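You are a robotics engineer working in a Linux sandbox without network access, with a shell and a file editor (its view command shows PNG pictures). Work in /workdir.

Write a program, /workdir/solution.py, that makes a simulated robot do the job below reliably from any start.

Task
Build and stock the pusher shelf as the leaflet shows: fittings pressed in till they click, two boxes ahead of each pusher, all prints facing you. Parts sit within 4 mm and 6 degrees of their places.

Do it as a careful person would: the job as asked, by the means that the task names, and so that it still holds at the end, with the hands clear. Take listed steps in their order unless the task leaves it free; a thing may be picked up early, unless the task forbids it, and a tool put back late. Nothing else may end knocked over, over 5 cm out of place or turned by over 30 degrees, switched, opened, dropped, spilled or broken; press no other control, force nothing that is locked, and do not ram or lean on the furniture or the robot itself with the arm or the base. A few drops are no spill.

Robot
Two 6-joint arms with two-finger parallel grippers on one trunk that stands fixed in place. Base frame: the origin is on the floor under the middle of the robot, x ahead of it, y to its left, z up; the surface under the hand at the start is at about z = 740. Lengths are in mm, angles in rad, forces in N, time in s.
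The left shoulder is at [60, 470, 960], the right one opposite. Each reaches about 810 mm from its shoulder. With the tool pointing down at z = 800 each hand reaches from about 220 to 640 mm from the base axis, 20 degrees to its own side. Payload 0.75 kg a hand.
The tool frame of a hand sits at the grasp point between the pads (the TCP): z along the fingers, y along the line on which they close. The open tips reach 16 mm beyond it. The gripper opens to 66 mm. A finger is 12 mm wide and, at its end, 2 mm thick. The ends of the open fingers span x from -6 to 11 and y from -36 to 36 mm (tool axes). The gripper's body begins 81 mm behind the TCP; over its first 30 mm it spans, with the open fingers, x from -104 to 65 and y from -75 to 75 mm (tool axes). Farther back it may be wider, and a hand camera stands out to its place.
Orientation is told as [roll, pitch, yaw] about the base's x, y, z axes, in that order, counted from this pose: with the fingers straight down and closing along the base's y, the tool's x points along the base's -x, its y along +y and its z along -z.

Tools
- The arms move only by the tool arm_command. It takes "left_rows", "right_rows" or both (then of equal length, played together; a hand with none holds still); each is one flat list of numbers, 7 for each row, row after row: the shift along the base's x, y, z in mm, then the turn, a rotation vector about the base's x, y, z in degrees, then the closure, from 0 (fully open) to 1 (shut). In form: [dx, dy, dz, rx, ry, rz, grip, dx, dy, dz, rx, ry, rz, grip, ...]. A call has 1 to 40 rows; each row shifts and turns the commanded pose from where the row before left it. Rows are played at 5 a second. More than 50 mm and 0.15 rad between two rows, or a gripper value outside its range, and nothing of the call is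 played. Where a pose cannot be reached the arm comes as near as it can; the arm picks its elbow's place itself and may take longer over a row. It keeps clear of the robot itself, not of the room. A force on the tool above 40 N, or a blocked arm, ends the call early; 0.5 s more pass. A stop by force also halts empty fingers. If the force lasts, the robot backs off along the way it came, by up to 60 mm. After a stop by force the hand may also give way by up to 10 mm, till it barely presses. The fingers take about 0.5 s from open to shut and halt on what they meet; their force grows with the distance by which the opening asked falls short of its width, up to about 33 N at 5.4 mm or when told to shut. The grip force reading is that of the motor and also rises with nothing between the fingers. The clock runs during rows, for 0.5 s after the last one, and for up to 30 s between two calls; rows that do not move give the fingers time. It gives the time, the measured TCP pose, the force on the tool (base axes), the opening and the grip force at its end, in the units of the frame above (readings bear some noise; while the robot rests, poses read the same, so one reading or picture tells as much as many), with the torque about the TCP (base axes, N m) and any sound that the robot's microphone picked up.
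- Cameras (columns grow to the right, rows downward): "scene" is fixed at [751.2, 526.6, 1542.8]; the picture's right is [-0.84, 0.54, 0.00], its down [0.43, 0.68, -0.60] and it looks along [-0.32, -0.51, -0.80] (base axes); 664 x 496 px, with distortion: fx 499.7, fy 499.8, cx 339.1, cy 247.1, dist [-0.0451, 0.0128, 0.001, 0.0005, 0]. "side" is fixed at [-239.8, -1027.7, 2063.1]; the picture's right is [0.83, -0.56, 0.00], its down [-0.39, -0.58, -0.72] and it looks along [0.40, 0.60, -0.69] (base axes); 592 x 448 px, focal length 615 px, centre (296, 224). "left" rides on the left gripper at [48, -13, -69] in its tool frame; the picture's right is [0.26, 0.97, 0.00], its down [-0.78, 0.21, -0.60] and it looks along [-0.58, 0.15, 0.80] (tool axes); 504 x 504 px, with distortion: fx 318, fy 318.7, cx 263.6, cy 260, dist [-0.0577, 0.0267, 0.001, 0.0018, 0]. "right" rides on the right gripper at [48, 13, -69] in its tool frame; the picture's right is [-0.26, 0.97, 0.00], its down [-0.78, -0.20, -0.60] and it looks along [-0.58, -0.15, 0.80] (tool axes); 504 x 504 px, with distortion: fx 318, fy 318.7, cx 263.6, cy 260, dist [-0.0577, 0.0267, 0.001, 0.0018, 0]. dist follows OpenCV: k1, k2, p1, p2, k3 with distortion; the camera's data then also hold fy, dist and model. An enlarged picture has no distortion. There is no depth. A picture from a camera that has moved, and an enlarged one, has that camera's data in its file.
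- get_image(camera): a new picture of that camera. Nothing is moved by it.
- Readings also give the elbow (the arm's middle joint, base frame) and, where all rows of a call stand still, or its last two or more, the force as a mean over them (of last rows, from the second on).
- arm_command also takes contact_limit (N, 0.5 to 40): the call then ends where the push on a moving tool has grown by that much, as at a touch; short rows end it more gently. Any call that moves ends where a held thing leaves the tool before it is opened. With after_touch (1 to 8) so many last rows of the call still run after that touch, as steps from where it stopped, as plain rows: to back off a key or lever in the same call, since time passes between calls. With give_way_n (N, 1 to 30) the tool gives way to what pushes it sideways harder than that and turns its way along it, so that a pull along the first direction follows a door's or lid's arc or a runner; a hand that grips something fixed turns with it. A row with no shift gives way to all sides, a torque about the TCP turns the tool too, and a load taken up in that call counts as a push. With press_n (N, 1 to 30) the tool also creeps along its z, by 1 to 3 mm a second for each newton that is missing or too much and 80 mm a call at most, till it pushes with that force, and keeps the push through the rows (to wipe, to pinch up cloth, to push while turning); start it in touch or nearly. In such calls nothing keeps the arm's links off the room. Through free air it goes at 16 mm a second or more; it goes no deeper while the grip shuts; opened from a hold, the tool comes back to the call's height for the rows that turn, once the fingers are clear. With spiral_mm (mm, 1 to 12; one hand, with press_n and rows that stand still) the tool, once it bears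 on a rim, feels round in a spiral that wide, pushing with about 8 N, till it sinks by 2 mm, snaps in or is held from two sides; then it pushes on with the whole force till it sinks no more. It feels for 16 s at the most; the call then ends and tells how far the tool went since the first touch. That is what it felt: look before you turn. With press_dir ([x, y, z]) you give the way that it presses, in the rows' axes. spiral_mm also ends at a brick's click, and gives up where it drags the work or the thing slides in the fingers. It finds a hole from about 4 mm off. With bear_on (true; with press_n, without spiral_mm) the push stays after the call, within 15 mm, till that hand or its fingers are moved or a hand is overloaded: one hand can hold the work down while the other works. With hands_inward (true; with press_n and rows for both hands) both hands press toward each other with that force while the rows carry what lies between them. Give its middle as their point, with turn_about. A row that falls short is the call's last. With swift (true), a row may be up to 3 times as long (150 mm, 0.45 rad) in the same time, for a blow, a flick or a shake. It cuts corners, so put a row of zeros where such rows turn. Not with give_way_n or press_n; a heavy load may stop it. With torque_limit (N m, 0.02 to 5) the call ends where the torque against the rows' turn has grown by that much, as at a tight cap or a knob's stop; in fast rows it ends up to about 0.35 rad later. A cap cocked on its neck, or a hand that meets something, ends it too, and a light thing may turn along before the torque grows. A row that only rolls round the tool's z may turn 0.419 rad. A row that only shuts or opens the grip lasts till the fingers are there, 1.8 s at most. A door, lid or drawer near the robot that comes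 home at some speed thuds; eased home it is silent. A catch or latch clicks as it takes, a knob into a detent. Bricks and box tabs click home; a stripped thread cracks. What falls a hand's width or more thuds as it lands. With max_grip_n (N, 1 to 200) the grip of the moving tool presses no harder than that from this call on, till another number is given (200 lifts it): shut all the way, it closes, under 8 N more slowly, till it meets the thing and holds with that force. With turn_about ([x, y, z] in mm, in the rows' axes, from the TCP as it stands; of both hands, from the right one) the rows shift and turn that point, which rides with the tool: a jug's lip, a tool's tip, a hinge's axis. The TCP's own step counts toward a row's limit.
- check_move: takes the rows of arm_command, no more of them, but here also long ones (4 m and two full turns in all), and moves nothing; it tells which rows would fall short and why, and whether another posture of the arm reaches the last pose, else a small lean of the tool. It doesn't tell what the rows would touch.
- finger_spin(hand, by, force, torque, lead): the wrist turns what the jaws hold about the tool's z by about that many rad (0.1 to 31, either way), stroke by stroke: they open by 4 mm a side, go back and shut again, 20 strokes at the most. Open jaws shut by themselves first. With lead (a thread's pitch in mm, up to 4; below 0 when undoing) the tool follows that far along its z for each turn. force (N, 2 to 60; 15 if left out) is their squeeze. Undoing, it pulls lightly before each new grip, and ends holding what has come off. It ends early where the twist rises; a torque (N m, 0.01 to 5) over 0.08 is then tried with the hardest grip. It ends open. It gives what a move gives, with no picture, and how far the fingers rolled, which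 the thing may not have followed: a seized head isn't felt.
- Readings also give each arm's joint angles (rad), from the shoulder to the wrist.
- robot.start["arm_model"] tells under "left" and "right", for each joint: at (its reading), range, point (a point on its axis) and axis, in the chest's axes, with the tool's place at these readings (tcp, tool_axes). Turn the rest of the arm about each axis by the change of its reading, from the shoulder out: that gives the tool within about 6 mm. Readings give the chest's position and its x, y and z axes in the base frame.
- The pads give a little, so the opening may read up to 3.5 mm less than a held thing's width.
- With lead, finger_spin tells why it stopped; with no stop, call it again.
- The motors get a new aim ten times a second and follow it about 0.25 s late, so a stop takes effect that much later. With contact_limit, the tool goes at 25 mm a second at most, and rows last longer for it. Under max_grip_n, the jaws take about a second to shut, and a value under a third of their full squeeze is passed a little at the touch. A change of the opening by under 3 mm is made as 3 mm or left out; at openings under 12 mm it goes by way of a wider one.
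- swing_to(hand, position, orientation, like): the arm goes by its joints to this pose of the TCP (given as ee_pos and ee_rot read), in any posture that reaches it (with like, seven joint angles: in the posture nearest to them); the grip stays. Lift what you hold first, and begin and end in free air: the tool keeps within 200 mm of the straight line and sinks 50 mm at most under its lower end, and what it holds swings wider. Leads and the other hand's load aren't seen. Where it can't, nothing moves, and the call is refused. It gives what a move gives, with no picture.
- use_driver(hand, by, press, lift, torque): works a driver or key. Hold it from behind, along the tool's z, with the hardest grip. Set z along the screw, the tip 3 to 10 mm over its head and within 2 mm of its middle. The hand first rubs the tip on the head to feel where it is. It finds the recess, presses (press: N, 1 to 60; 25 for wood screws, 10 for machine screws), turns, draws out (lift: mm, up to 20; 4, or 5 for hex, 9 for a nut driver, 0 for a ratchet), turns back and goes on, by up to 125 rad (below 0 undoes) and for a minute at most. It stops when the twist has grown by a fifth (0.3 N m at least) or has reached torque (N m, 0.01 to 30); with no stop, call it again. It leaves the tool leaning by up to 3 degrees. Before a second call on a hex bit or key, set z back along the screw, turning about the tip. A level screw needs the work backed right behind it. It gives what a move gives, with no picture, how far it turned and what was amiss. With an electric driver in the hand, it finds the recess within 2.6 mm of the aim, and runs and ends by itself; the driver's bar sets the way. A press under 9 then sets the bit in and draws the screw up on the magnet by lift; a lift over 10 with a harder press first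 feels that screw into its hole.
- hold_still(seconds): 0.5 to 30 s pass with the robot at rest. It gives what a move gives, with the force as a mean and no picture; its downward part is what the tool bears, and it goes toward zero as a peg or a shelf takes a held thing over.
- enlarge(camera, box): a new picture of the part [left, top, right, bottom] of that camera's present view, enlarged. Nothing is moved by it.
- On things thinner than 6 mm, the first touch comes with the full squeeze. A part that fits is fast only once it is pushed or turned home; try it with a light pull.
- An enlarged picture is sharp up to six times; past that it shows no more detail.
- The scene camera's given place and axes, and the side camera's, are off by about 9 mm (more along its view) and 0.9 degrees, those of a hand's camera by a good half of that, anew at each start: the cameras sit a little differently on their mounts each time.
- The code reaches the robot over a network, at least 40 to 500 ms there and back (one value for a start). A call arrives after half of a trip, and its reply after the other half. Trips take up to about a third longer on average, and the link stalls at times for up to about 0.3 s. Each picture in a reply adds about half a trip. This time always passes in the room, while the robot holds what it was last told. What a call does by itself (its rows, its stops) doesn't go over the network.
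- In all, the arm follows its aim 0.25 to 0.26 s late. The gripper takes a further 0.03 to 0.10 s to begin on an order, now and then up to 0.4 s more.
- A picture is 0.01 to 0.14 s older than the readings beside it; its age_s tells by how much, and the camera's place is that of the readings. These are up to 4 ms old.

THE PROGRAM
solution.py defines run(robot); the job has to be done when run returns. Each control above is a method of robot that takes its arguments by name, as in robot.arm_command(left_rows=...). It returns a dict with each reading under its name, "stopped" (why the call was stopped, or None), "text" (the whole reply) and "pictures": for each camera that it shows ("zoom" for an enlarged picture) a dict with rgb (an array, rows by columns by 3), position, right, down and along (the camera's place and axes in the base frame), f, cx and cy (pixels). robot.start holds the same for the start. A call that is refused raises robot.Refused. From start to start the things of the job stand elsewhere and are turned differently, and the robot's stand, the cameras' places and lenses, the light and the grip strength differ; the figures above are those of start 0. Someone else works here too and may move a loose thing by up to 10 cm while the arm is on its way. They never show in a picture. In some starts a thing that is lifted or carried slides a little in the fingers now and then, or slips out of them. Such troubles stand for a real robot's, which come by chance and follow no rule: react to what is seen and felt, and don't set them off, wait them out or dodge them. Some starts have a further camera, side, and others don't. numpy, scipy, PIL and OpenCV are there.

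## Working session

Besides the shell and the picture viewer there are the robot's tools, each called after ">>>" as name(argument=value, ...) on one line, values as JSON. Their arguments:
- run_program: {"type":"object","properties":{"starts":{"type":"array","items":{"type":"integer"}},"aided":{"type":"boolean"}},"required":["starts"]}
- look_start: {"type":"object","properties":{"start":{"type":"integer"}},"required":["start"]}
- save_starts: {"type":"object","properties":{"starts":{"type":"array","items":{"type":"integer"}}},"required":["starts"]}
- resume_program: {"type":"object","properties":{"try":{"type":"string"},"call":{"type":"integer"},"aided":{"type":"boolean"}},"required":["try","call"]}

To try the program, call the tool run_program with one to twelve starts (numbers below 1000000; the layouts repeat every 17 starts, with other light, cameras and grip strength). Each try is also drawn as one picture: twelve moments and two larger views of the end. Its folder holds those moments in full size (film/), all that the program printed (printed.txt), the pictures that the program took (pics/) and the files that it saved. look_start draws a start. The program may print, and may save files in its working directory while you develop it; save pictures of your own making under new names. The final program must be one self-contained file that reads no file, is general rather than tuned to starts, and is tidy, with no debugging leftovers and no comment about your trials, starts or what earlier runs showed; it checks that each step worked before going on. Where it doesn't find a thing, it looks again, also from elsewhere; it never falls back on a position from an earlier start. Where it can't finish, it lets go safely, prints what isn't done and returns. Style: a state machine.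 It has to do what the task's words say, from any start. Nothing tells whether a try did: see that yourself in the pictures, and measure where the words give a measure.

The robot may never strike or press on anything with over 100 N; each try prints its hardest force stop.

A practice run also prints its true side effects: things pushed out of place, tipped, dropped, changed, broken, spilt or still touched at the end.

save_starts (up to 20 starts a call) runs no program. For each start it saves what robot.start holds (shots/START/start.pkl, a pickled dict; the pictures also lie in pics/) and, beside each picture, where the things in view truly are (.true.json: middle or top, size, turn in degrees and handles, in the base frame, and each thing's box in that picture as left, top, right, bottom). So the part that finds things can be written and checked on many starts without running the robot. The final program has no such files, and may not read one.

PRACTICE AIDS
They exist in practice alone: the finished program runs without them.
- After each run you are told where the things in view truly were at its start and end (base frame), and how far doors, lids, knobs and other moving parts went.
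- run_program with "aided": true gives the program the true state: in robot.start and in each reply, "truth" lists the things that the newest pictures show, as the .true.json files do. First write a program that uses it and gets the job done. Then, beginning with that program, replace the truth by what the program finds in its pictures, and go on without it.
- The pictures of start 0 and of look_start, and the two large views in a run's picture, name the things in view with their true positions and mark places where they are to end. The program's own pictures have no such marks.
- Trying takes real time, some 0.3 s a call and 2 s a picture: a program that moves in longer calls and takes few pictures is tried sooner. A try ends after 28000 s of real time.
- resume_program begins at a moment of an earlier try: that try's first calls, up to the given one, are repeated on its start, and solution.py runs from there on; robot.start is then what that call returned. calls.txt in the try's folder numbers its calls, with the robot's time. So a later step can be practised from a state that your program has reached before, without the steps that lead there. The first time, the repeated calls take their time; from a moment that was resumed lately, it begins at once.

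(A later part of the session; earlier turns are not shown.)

View /workdir/tmp/a.png

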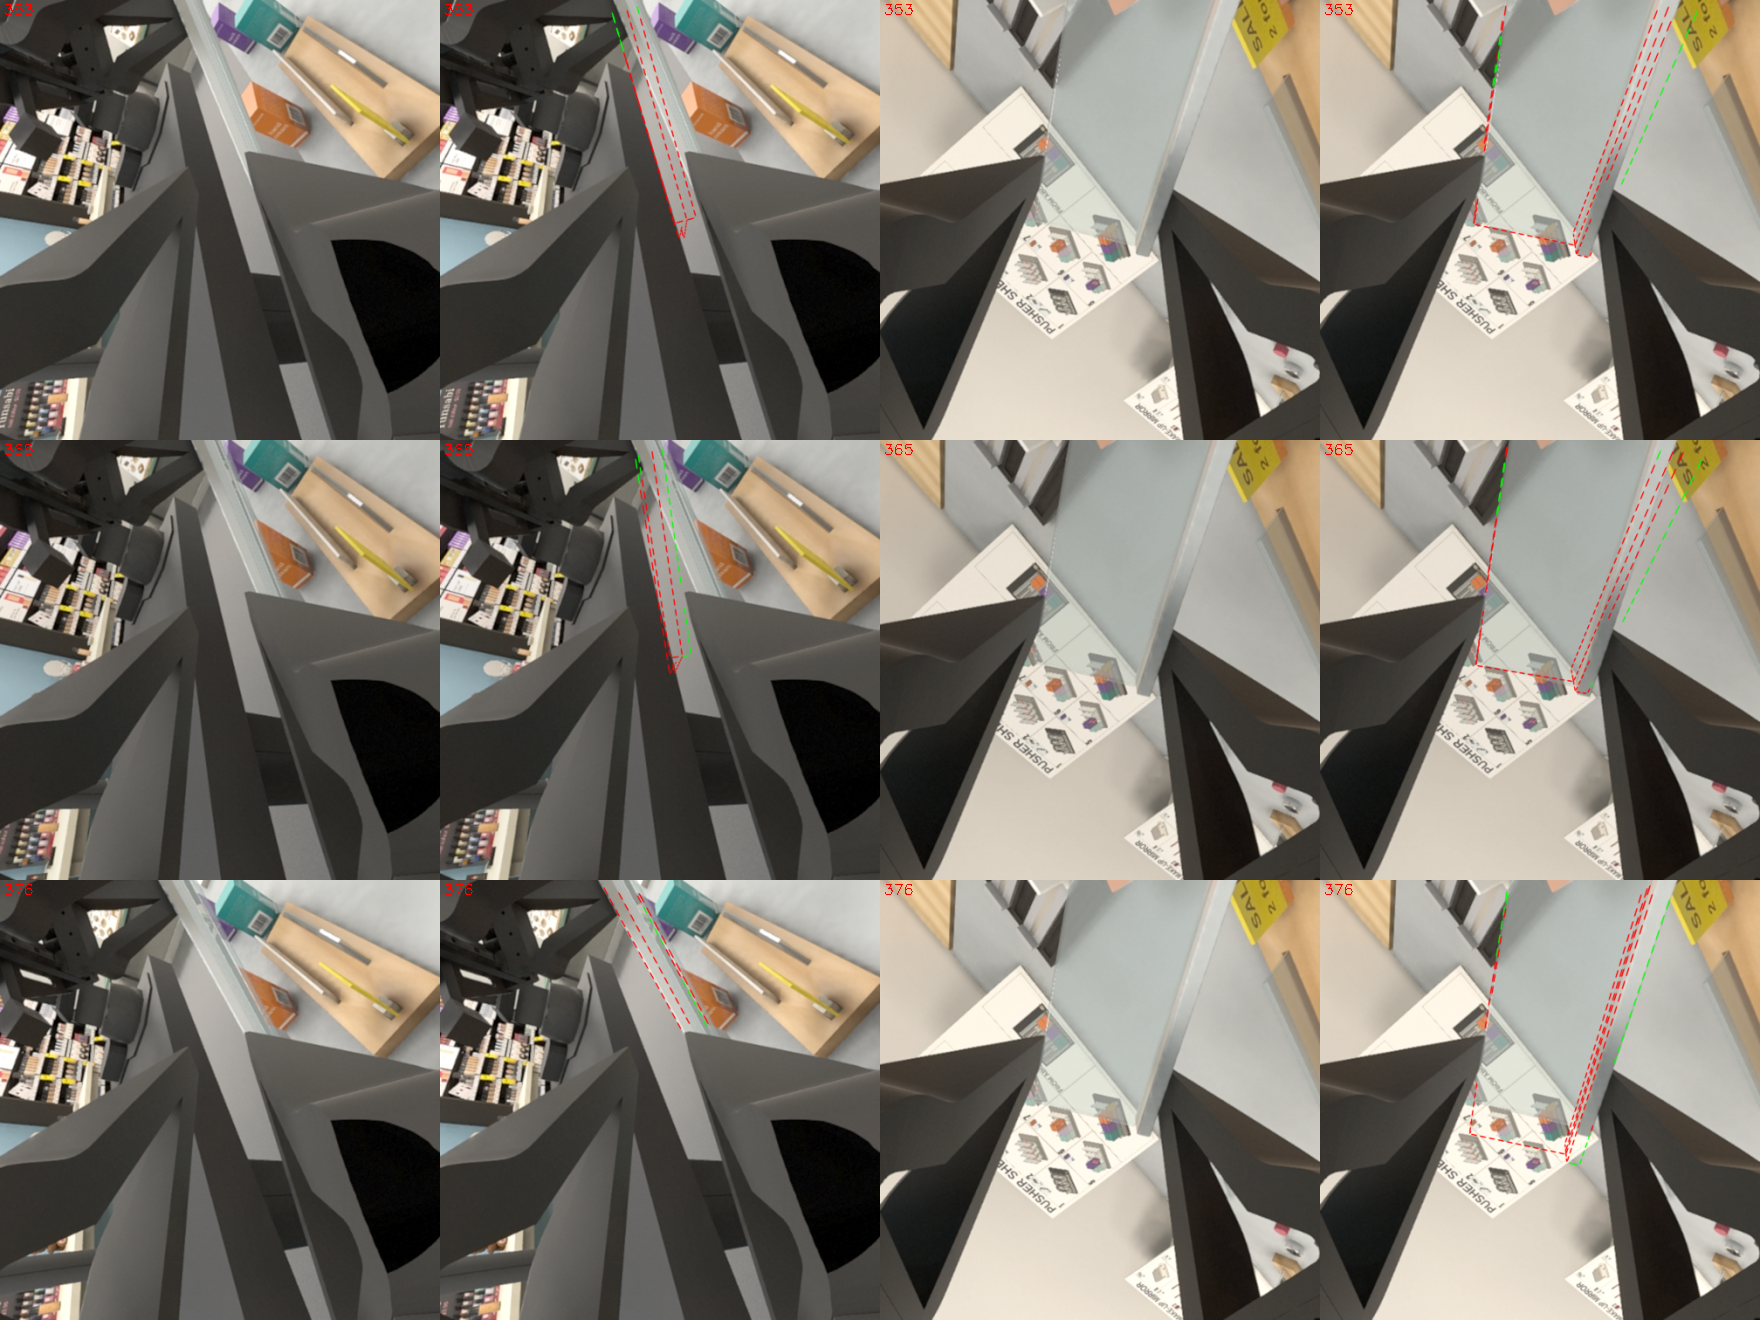

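```bash
cd /workdir; ls; wc -l src/*; free -m
```

```text
build.py
dev
lib
mk.sh
pics
runs
shots
solution.py
src
start0
tmp
   162 src/a_geometry.py
   309 src/b_shapes.py
   445 src/c_vision.py
   223 src/d_arm.py
   448 src/e_plan.py
   193 src/f_eyes.py
   535 src/g_job.py
  2315 total
               total        used        free      shared  buff/cache   available
Mem:            3984         376        3052          13         788        3607
Swap:              0           0           0
```

```bash
cd /workdir; cat src/a_geometry.py src/b_shapes.py
```

```text
"""Builds and stocks the pusher shelf.

The hand cameras are first calibrated on the fingers and the joints on the shelf deck.  All things are
kept as sets of blocks, which serve to find them in pictures and to keep the arms clear of them.  The
right arm builds; the left arm brings what lies on its side and watches each part go in.  The steps are
the states of the class Job, at the end of the file.

Lengths are in mm and angles in rad.  A pose is a 4 x 4 matrix; most functions take stacks of them.
In a thing's own frame X runs to its right, Y to its back and Z up from its underside.
"""
import copy
import itertools
from collections import Counter, namedtuple

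import cv2
import numpy as np
from scipy.ndimage import gaussian_filter1d
from scipy.optimize import least_squares
from scipy.spatial.transform import Rotation

DEG = np.pi / 180
X, Y, Z = 0, 1, 2
TABLE = 740.0


class Trouble(Exception):
    """A step did not work out as planned."""


# ---------------------------------------------------------------------------------------------- geometry

def shift(x=0.0, y=0.0, z=0.0):
    pose = np.zeros(np.broadcast(x, y, z).shape + (4, 4)) + np.eye(4)
    pose[..., X, 3], pose[..., Y, 3], pose[..., Z, 3] = x, y, z
    return pose


def turn(axis, angle):
    pose = np.zeros(np.shape(angle) + (4, 4)) + np.eye(4)
    i, j = (axis + 1) % 3, (axis + 2) % 3
    pose[..., i, i] = pose[..., j, j] = np.cos(angle)
    pose[..., j, i], pose[..., i, j] = np.sin(angle), -np.sin(angle)
    return pose


def make_pose(rotation, position):
    pose = shift(*np.moveaxis(np.asarray(position, float), -1, 0))
    pose[..., :3, :3] = rotation
    return pose


def on_table(x, y, yaw):
    return shift(x, y, TABLE) @ turn(Z, yaw)


def yaw_of(pose):
    return np.arctan2(pose[..., Y, X], pose[..., X, X])


def flattened(pose):
    return on_table(*pose[:2, 3], yaw_of(pose))


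def wrap(angle):
    return (angle + np.pi) % (2 * np.pi) - np.pi


def invert(pose):
    rotation = np.swapaxes(pose[..., :3, :3], -1, -2)
    return make_pose(rotation, -(rotation @ pose[..., :3, 3:])[..., 0])


def apply(pose, points):
    """Points, given in a frame, as seen from outside it: one pose and many points, or the reverse."""
    points = np.asarray(points, float)
    if pose.ndim == 2:
        return points @ pose[:3, :3].T + pose[:3, 3]
    return (pose[..., :3, :3] @ points[..., None])[..., 0] + pose[..., :3, 3]


def twist(motion):
    """The pose for a shift and a rotation vector."""
    motion = np.array(motion, float)
    return make_pose(Rotation.from_rotvec(motion[..., 3:]).as_matrix(), motion[..., :3])


def difference(start, end):
    """The shift and the rotation vector, in outer axes, that lead from one pose to another."""
    rotation = end[..., :3, :3] @ np.swapaxes(start[..., :3, :3], -1, -2)
    return np.concatenate([end[..., :3, 3] - start[..., :3, 3], Rotation.from_matrix(rotation).as_rotvec()], -1)


def between(start, end, count):
    """Poses on the straight way from start to end, both included."""
    steps = np.linspace(0, 1, count + 1)[:, None] * difference(start, end)
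    return make_pose(Rotation.from_rotvec(steps[:, 3:]).as_matrix() @ start[:3, :3], start[:3, 3] + steps[:, :3])


def norm(vectors):
    return np.linalg.norm(vectors, axis=-1)


def unit(vectors):
    return vectors / np.maximum(norm(vectors)[..., None], 1e-9)


# -------------------------------------------------------------------------------------------- kinematics

SIGN = {"left": 1.0, "right": -1.0}
SHOULDER = {"left": np.array([60.0, 470.0, 960.0]), "right": np.array([60.0, -470.0, 960.0])}
UPPER_ARM, ELBOW_OFFSET, FOREARM, HAND_LENGTH = 300.0, 59.55, 300.0, 199.7
JOINT_LOW = np.array([-2.0, -1.7, 0.58, -2.9, 0.25, -2.93])
JOINT_HIGH = np.array([2.6, 1.15, 2.95, 2.9, 2.08, 2.93])
TOOL_DOWN = turn(Y, np.pi)
TIP = np.array([3.4, 0.0, 16.0])
FULL_OPENING = 66.0


def link_poses(side, joints):
    """Poses of the upper arm, the forearm, the wrist and the tool."""
    q, mirror = np.moveaxis(joints, -1, 0), -SIGN[side]
    upper = shift(*SHOULDER[side]) @ turn(Z, mirror * q[0]) @ turn(Y, q[1])
    fore = upper @ shift(ELBOW_OFFSET, 0, UPPER_ARM) @ turn(Y, q[2])
    wrist = fore @ shift(z=FOREARM) @ turn(Z, mirror * q[3]) @ turn(Y, q[4])
    return upper, fore, wrist, wrist @ turn(Z, mirror * q[5]) @ shift(z=HAND_LENGTH)


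def tool_pose(side, joints):
    return link_poses(side, joints)[3]


def solve_joints(side, tool):
    """Joint angles for a tool pose, elbow up; an arm that is too short comes out stretched."""
    mirror = -SIGN[side]
    wrist = tool[..., :3, 3] - tool[..., :3, Z] * HAND_LENGTH - SHOULDER[side]
    upper, slant = np.hypot(UPPER_ARM, ELBOW_OFFSET), np.arctan2(ELBOW_OFFSET, UPPER_ARM)
    bend = np.arccos(np.clip((norm(wrist) ** 2 - upper ** 2 - FOREARM ** 2) / (2 * upper * FOREARM), -1, 1))
    waist = np.arctan2(wrist[..., Y], wrist[..., X])
    lift = (np.arctan2(norm(wrist[..., :2]), wrist[..., Z]) - slant
            - np.arctan2(FOREARM * np.sin(bend), upper + FOREARM * np.cos(bend)))
    rest = turn(Y, -lift - bend - slant) @ turn(Z, -waist) @ tool
    return np.stack([mirror * waist, lift, bend + slant, mirror * np.arctan2(rest[..., Y, Z], rest[..., X, Z]),
                     np.arccos(np.clip(rest[..., Z, Z], -1, 1)),
                     mirror * np.arctan2(rest[..., Z, Y], -rest[..., Z, X])], -1)


def joint_room(joints):
    """How far the joint nearest to an end of its working range is from it; below zero when beyond."""
    return np.minimum(joints - JOINT_LOW, JOINT_HIGH - joints).min(-1)


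def raised(side, tool, height):
    """A tool pose lifted, and drawn toward the shoulder as far as the arm's length demands."""
    wrist = apply(tool, (0, 0, -HAND_LENGTH)) + (0, 0, height) - SHOULDER[side]
    excess = np.maximum(norm(wrist[..., :2]) - np.sqrt(590.0 ** 2 - wrist[..., Z] ** 2), 0)
    return shift(*np.moveaxis(-excess[..., None] * unit(wrist[..., :2]), -1, 0), height) @ tool


def jacobian(side, joints, point):
    """How each joint shifts a point of the tool frame and turns the tool."""
    poses = tool_pose(side, joints + np.vstack([np.zeros(6), 1e-5 * np.eye(6)])) @ shift(*point)
    return difference(poses[0], poses[1:]).T / 1e-5


# ------------------------------------------------------------------------------------------------ blocks

class Blocks:
    """Rectangular blocks: the poses of their middles, their half sizes and their looks."""

    def __init__(self, poses, halves, looks):
        self.poses, self.halves, self.looks = poses, halves, looks

    def __add__(self, other):
        return Blocks(np.concatenate([self.poses, other.poses], -3), np.concatenate([self.halves, other.halves]),
                      np.concatenate([self.looks, other.looks]))

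    def __getitem__(self, chosen):
        return Blocks(self.poses[..., chosen, :, :], self.halves[chosen], self.looks[chosen])

    def at(self, pose):
        return Blocks(pose[..., None, :, :] @ self.poses, self.halves, self.looks)

    def grown(self, margin):
        return Blocks(self.poses, self.halves + margin, self.looks)

    def corners(self):
        signs = np.array(list(itertools.product((-1, 1), repeat=3)))
        return apply(self.poses[:, None], signs * self.halves[:, None])

    def gap(self, others, limit):
        """For each pose in the stack, the least distance to the other blocks (at most the limit)."""
        stack = self.poses.shape[:-3]
        mine = self.poses.reshape((int(np.prod(stack)),) + self.poses.shape[-3:])
        reach, span = (abs(poses[..., :3, :3]) @ halves[..., None] for poses, halves in
                       ((mine, self.halves), (others.poses, others.halves)))
        near = True
        for axis in (X, Y, Z):
            near = near & (abs(mine[..., axis, 3:] - others.poses[:, axis, 3]) < reach[..., axis, :] + span[:, axis, 0] + limit)
        case, i, j = np.nonzero(near)
        relative = invert(mine[case, i]) @ others.poses[j]
        axes = np.swapaxes(relative[:, :3, :3], 1, 2)
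        crossed = np.cross(np.eye(3)[:, None], axes[:, None]).reshape(-1, 9, 3)
        tests = np.concatenate([np.broadcast_to(np.eye(3), axes.shape), axes, unit(crossed)], 1)
        apart = (abs(tests @ relative[:, :3, 3:]) - abs(tests) @ self.halves[i, :, None]
                 - abs(tests @ relative[:, :3, :3]) @ others.halves[j, :, None])[..., 0]
        gaps = np.full(len(mine), float(limit))
        np.minimum.at(gaps, case, np.where(norm(tests) > 0.5, apart, -np.inf).max(1))
        return gaps.reshape(stack)

    def trace(self, eye, rays):
        """For each ray from the eye, the distance to the first opaque block and the colour seen."""
        rotations = self.poses[:, :3, :3]
        origins = ((eye - self.poses[:, :3, 3])[:, None] @ rotations)
        slopes = 1 / (rays @ rotations + 1e-12)
        middle, half = -origins * slopes, self.halves[:, None] * abs(slopes)
        entries = middle - half
        depths = entries.max(-1)
        depths[(depths > (middle + half).min(-1)) | (depths < 0)] = 1e5
        opacity = self.looks[:, 3:]
        block, ray = np.where(opacity == 1, depths, 2e5).argmin(0), np.arange(len(rays))
        face = entries[block, ray].argmax(-1)
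        normals = -rotations[block, :, face] * np.sign(slopes[block, ray, face])[:, None]
        colours = self.looks[block, :3] * (0.68 + normals @ [0.02, 0.01, 0.32])[:, None]
        for clear in np.flatnonzero(opacity < 1):
            colours += (depths[clear] < depths[block, ray])[:, None] * opacity[clear] * (self.looks[clear, :3] - colours)
        return depths[block, ray], colours


def blocks(look, *extents):
    """Blocks of one look (red, green and blue beside the table's grey, and opacity) from x, y and z ranges."""
    ranges = np.array(extents, float).reshape(-1, 3, 2)
    return Blocks(make_pose(np.eye(3), ranges.mean(-1)), np.diff(ranges)[..., 0] / 2, np.tile(look, (len(ranges), 1)))


def join(parts):
    return sum(parts, NOTHING)


BLACK, GREY, WHITE = (0.31, 0.29, 0.27, 1), (1.1, 1.08, 1.08, 1), (1.4, 1.38, 1.36, 1)
CLEAR, CREAM, WOOD, YELLOW = (0.62, 0.74, 0.73, 0.3), (1.27, 1.2, 1.12, 1), (1.32, 1.07, 0.77, 1), (1.5, 1.3, 0.3, 1)
BOX_LOOKS = {"teal": (0.5, 1.03, 1.01, 1), "purple": (0.9, 0.63, 1.11, 1), "orange": (1.5, 0.92, 0.5, 1)}
NOTHING = blocks(BLACK)
TABLE_TOP = blocks((0.93, 0.93, 0.93, 1), (0, 2000, -2000, 2000, TABLE - 100, TABLE))
ROBOT_PLATE = blocks(BLACK, (-200, 190, -800, 800, TABLE, 840))


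# ------------------------------------------------------------------------------------------------- robot

FINGER = join([blocks(BLACK, (-1.4 - 0.36 * end, 8.2 + 0.28 * end, *sorted((0, side * (2 + 0.36 * start))),
                              -end / np.cos(slant), -start / np.cos(slant))).at(shift(y=1 - side, z=TIP[Z]) @ turn(X, slant))
               for start, end in ((0, 10), (10, 26), (26, 48)) for side, slant in ((1, 4 * DEG), (-1, 25 * DEG))])
FINGER += blocks(BLACK, (-23, 30, 4, 25, -80, -32))
HAND = blocks(BLACK, (-24, 34, -75, 75, -112, -79), (42, 74, -40, 40, -100, -55), (-108, -20, -32, 32, -150, -95),
              (-36, 50, -48, 48, -215, -100))
LIMBS = (blocks(BLACK, (-35, 80, -35, 35, 0, 335)), blocks(BLACK, (-32, 32, -40, 40, -35, 320)))


def fingers(opening):
    """Both fingers in the tool frame."""
    finger = FINGER.at(shift(y=max(opening, 0) / 2))
    return finger + finger.at(np.diag([1.0, -1.0, 1.0, 1.0]))


def arm_blocks(side, joints, opening):
    upper, fore, _, tool = link_poses(side, joints)
    return (fingers(opening) + HAND).at(tool) + LIMBS[0].at(upper) + LIMBS[1].at(fore)


# ------------------------------------------------------------------------------------------------ things

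TRACK_X, DIVIDER_X = (-70.2, -14.1, 42.0), (-98.2, -42.1, 14.0, 70.0)
DECK_TOP, POCKET_FLOOR, POCKET_Y = 16.0, 11.0, 8.1


def deck_blocks():
    edges = sorted([x + side * 15.65 for x in TRACK_X for side in (-1, 1)]
                   + [x + side * 7.55 for x in DIVIDER_X for side in (-1, 1)] + [-114, 114])
    ribs = [(left, right, -62.8, 79, 11, 16) for left, right in zip(edges[::2], edges[1::2])]
    return blocks(BLACK, *ribs, (-114, 114, -88.5, 88.5, 0, 5), (-114, 114, -66.9, 88.5, 5, 11),
                  (-114, 114, 79, 88.5, 11, 16), (-114, 114, -66.9, -62.8, 11, 16),
                  (-105, 77, -78.8, -71.5, 5, 16), (-114, 114, -88.5, -82.6, 5, 16), (-114, -105, -82.6, -66.9, 5, 16),
                  (77, 90.5, -82.6, -66.9, 5, 16), (105.5, 114, -82.6, -66.9, 5, 16),
                  (90.5, 105.5, -82.6, -79.8, 5, 16), (90.5, 105.5, -69.2, -66.9, 5, 16))


class Shape:
    """What a kind of thing looks like, what room it takes and how it can lie on the table."""

    def __init__(self, parts, hue, tips=(), hull=None, slides=None):
        self.parts, self.hue, self.hull = parts, hue, hull or parts
        self.rests = [self.grounded(tip) for tip in (np.eye(4), *tips)]
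        axes, signs = np.eye(3), np.array(list(itertools.product((-1, 1), repeat=2)))
        self.length = axes[parts.halves[0].argmax()]
        self.slides = np.array([(0, 0, 0), *(slides or (-13 * self.length, 13 * self.length))])
        across = np.array([a * axes[(k + 1) % 3] + b * axes[(k + 2) % 3] for k in range(3) for a, b in signs])
        along = np.repeat(axes, 4, 0)
        self.ends = [apply(parts.poses[:, None], (across + side * along) * parts.halves[:, None]).reshape(-1, 3)
                     for side in (-1, 1)]

    def grounded(self, tip):
        """The shape tipped, with its middle over the origin and its lowest point on the table."""
        corners = self.hull.at(tip).corners().reshape(-1, 3)
        middle = (corners.min(0) + corners.max(0)) / 2 * (not np.allclose(tip, np.eye(4)))
        return shift(-middle[X], -middle[Y], -corners[:, Z].min()) @ tip

    def pieces(self, length):
        """The edges of the blocks, cut into pieces of about this length."""
        start, end = self.ends
        counts = np.round(norm(end - start) / length + 0.1).astype(int)
        edge = np.repeat(np.arange(len(counts)), counts)
        index = np.arange(len(edge)) - (np.cumsum(counts) - counts)[edge]
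        step = (end - start)[edge] / counts[edge, None]
        return start[edge] + index[:, None] * step, start[edge] + (index[:, None] + 1) * step


def tipped(axis, *angles):
    return [turn(axis, angle * DEG) for angle in angles]


STRIP = blocks(WHITE, (-90, 90, -1.5, 1.5, 0, 36))
SHAPES = {
    "deck": Shape(deck_blocks(), "dark", hull=blocks(BLACK, (-114, 114, -88.5, 88.5, 0, DECK_TOP)),
                  slides=[(x, 0, 0) for x in (-28, -14, 14, 28)] + [(0, -13, 0), (0, 13, 0)]),
    "slab": Shape(blocks(BLACK, (-114, 114, -88.5, 88.5, 0, DECK_TOP)), "dark"),
    "leaflet": Shape(blocks(WHITE, (-210, 210, 0, 2, 0, 305)).at(turn(X, -32 * DEG)), "pale"),
    "stand": Shape(blocks(WOOD, (-130, 130, -35, 35, 0, 15)), "wood"),
    "track": Shape(blocks(GREY, (-15, 15, -70, 70, 0, 9), (-15, 15, 62, 70, 9, 21))
                   + blocks(WHITE, (-13, 13, -67, -63.5, 9, 61.5), (-13, 13, -63.5, -43.5, 9, 13.5),
                            (-6, 6, -58, -48, 13.5, 26))
                   + blocks(CREAM, (-4, 4, -43.5, 62, 9, 9.4)), "pale", tipped(Y, 90, -90)),
    "divider": Shape(blocks(WHITE, (-7, 7, -70, 70, 0, 5)) + blocks(CLEAR, (-1.2, 1.2, -70, 70, 5, 44)), "pale",
                     tipped(Y, 98.4)),
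    "fence": Shape(blocks(CLEAR, (-90, 90, -2, 2, 0, 55)), "pale", tipped(X, 90)),
    "strip": Shape(STRIP + join([blocks(look, (x - 26.2, x + 26.2, -1.52, -1.48, 22.7, 34))
                                 for x, look in zip((-56.1, 0, 56.1), BOX_LOOKS.values())]), "pale", tipped(X, 90, -90), hull=STRIP),
    "flag": Shape(blocks(GREY, (-7, 7, -5, 5, 0, 26)) + blocks(YELLOW, (-19.5, 19.5, -1, 1, 26, 86)), "yellow",
                  tipped(X, 93.5, -93.5)),
    **{hue: Shape(blocks(look, (-24, 24, -14, 14, 0, 82)), hue, tipped(X, 90, -90) + tipped(Y, 90, -90))
       for hue, look in BOX_LOOKS.items()},
}


class Thing:
    """A thing on the table, in a hand, or in a seat on a base: the stand or the deck."""

    def __init__(self, kind, pose):
        self.kind, self.shape, self.pose = kind, SHAPES[kind], pose
        self.base = self.seat = None
        self.moves = 0

    def put_on(self, base, seat):
        """From now on the thing goes along with the deck or the stand."""
        self.base, self.seat, self.pose = base, seat, base.pose @ seat

    @property
    def parts(self):
        return self.shape.parts.at(self.pose)

    @property
    def hull(self):
        return self.shape.hull.at(self.pose)

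    @property
    def middle(self):
        return self.hull.corners().mean((0, 1))

    def outline(self, view, scene):
        """The pieces of its edges that the view shows, and the step in colour to expect across each."""
        eye = view.pose[:3, 3]
        distance = norm(self.middle - eye)
        start, end = self.shape.pieces(np.clip(12 * distance / view.focal[0], 3, 14))
        first, last = apply(self.pose, start) - eye, apply(self.pose, end) - eye
        middle = (first + last) / 2
        shown = view.shows(first + eye) & view.shows(last + eye) & (norm(np.cross(unit(first), unit(last))) * view.focal[0] > 2)
        if not shown.any():
            return start[shown], end[shown], start[shown]
        aside, middle = 0.35 * unit(np.cross(last, first))[shown], middle[shown]
        offsets = scene.poses[:, :3, 3] - eye
        in_the_way = norm(np.cross(offsets[:, None], unit(middle))).min(1) < norm(scene.halves) + 1
        depths, colours = scene[in_the_way].trace(eye, unit(np.concatenate([middle - aside, middle + aside])))
        depths, colours = depths.reshape(2, -1), colours.reshape(2, -1, 3)
        step = (colours[1] - colours[0]) / colours.mean((0, 2))[:, None]
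        seen = (depths.min(0) > norm(middle) - 2.5) & ((norm(step) > 0.005) | (abs(depths[1] - depths[0]) > 3))
        return start[shown][seen], end[shown][seen], step[seen]


# -------------------------------------------------------------------------------------------------- grips

Grip = namedtuple("Grip", "pose width opening merit")
DOWN = (0, 0, -1)


def pinches(across, width, tips, toward=DOWN, play=16, merit=0.0, flush=False):
    """Grips that close along an axis of a thing, with the fingertips at these places, at several leans.

    In a flush grip it is the lower corner of the tips that keeps its depth as the tool leans.
    """
    poses, merits = [], []
    for (*tip, worth), lean, flip in itertools.product(tips, np.arange(-45, 46, 7.5) * DEG, (1, -1)):
        closing = flip * np.eye(3)[across]
        place = np.array(tip) - flush * 4.8 * abs(np.sin(lean)) * np.array(toward)
        poses.append(make_pose(np.column_stack([np.cross(closing, toward), closing, toward]), place)
                     @ turn(Y, lean) @ shift(*-TIP))
        merits.append(merit + worth - flush * 4 * abs(lean))
    return Grip(np.array(poses), width, min(width + play, FULL_OPENING), np.array(merits))


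def from_both_faces(across, width, face, depth, tips, **options):
    """Flush grips for a thing that lies on either of two opposite faces."""
    return [pinches(across, width, [np.array(tip) + side * depth * np.eye(4)[face] for tip in tips],
                    tuple(side * np.eye(3)[face]), flush=True, **options) for side in (1, -1)]


def along_x(z, *places):
    return [(x, 0, z, -abs(x) / 14) for x in places]


def along_y(z, *places):
    return [(0, y, z, -abs(y) / 14) for y in places]


GRIPS = {
    "deck": [pinches(across, width, [(x, y, 11.8, -np.hypot(x, y) / 12) for x in xs for y in ys], play=11, flush=True)
             for across, width, xs, ys in ((X, 41, TRACK_X, (-40, -20, 0, 25, 50)), (X, 36.5, [95.8], (-20, 5, 30)),
                                           (X, 8.2, [-109.9], (-20, 5, 30)), (Y, 25.7, TRACK_X, [-75.6]), (Y, 9.5, TRACK_X, [83.8]))],
    "track": [pinches(X, 30, along_y(5.2, -15, 0, 15, 30), flush=True), pinches(Y, 3.5, [(0, -65.2, 47, 0)], merit=-8),
              *from_both_faces(Y, 3.5, X, 0, [(0, -65.2, 40, -8)])],
    "divider": [pinches(X, 2.4, along_y(30, -50, -25, -12, 0, 12, 25, 50)),
                *from_both_faces(Z, 44, X, 7.5, along_y(22, -50, -35, 0, 35, 50))],
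    "fence": [pinches(Y, 4, along_x(41, -80, -56, 0, 56, 80)),
              *from_both_faces(Z, 55, Y, 2.5, along_x(27.5, -65, -40, 0, 40, 65))],
    "strip": [pinches(Y, 3, along_x(27, -75, -50, -25, 0, 25, 50, 75), play=13),
              *from_both_faces(Z, 36, Y, 2, along_x(18, -65, -40, 0, 40, 65))],
    "flag": [pinches(Y, 10, [(0, 0, 15, 0)], flush=True), pinches(Y, 2, [(0, 0, 70, 0)], merit=-4),
             *from_both_faces(X, 14, Y, 3, [(0, 0, 8, 0)])],
    **dict.fromkeys(BOX_LOOKS, [pinches(Y, 28, [(0, 0, 65, 0)], flush=True), pinches(X, 48, [(0, 0, 60, 0)], merit=-2),
                                *from_both_faces(X, 48, Y, 2, [(0, 0, z, -2) for z in (18, 41, 64)]),
                                *from_both_faces(Y, 28, X, -4, [(0, 0, z, -2) for z in (18, 41, 64)])]),
}


# -------------------------------------------------------------------------------------------- the leaflet

Step = namedtuple("Step", "stage name kind seat")
LANES = ("left", "middle", "right")
STEPS = [
    *(Step(1, f"{lane} track", "track", shift(x, POCKET_Y, POCKET_FLOOR)) for lane, x in zip(LANES, TRACK_X)),
    *(Step(2, f"divider {n}", "divider", shift(x, POCKET_Y, POCKET_FLOOR)) for n, x in enumerate(DIVIDER_X, 1)),
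    Step(3, "fence", "fence", shift(-14, -69.2, 5)),
    *(Step(4 + 2 * lane + row, f"{('first', 'second')[row]} {hue} box", hue, shift(TRACK_X[lane], -53.2, 20.2))
      for lane, hue in enumerate(BOX_LOOKS) for row in (0, 1)),
    Step(10, "price strip", "strip", shift(-14, -80.7, 5.5)),
    Step(11, "flag", "flag", shift(98, -74.5, 6.5)),
]
IN_STAND = {"fence": shift(-30, 20, 4), "strip": shift(-30, -20, 6), "flag": shift(112, 0, 4)}
REVERSIBLE, CLICKING = ("divider",), ("track", "divider", "fence", "flag")


def way_in(step):
    """The part's poses on the deck, from where it waits to where it is let go.

    The strip leans forward, so that the rear finger clears the fence and the boxes.
    """
    if step.kind in BOX_LOOKS:
        second = step.name.startswith("second")
        return np.array([shift(step.seat[X, 3], y, z) for y, z in
                         ((-92 if second else -84, 66), (-48, 66), (-49, 39 if second else 21))])
    rim = DECK_TOP - step.seat[Z, 3]
    if step.kind == "strip":
        return np.array([shift(0, y, z) @ step.seat @ turn(X, 14 * DEG) for y, z in ((-2, 60), (-2, rim + 3), (0, 0))])
    return np.array([shift(z=z) @ step.seat for z in ({"track": 24, "flag": 30}.get(step.kind, 52), rim + 3, 0)])
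```

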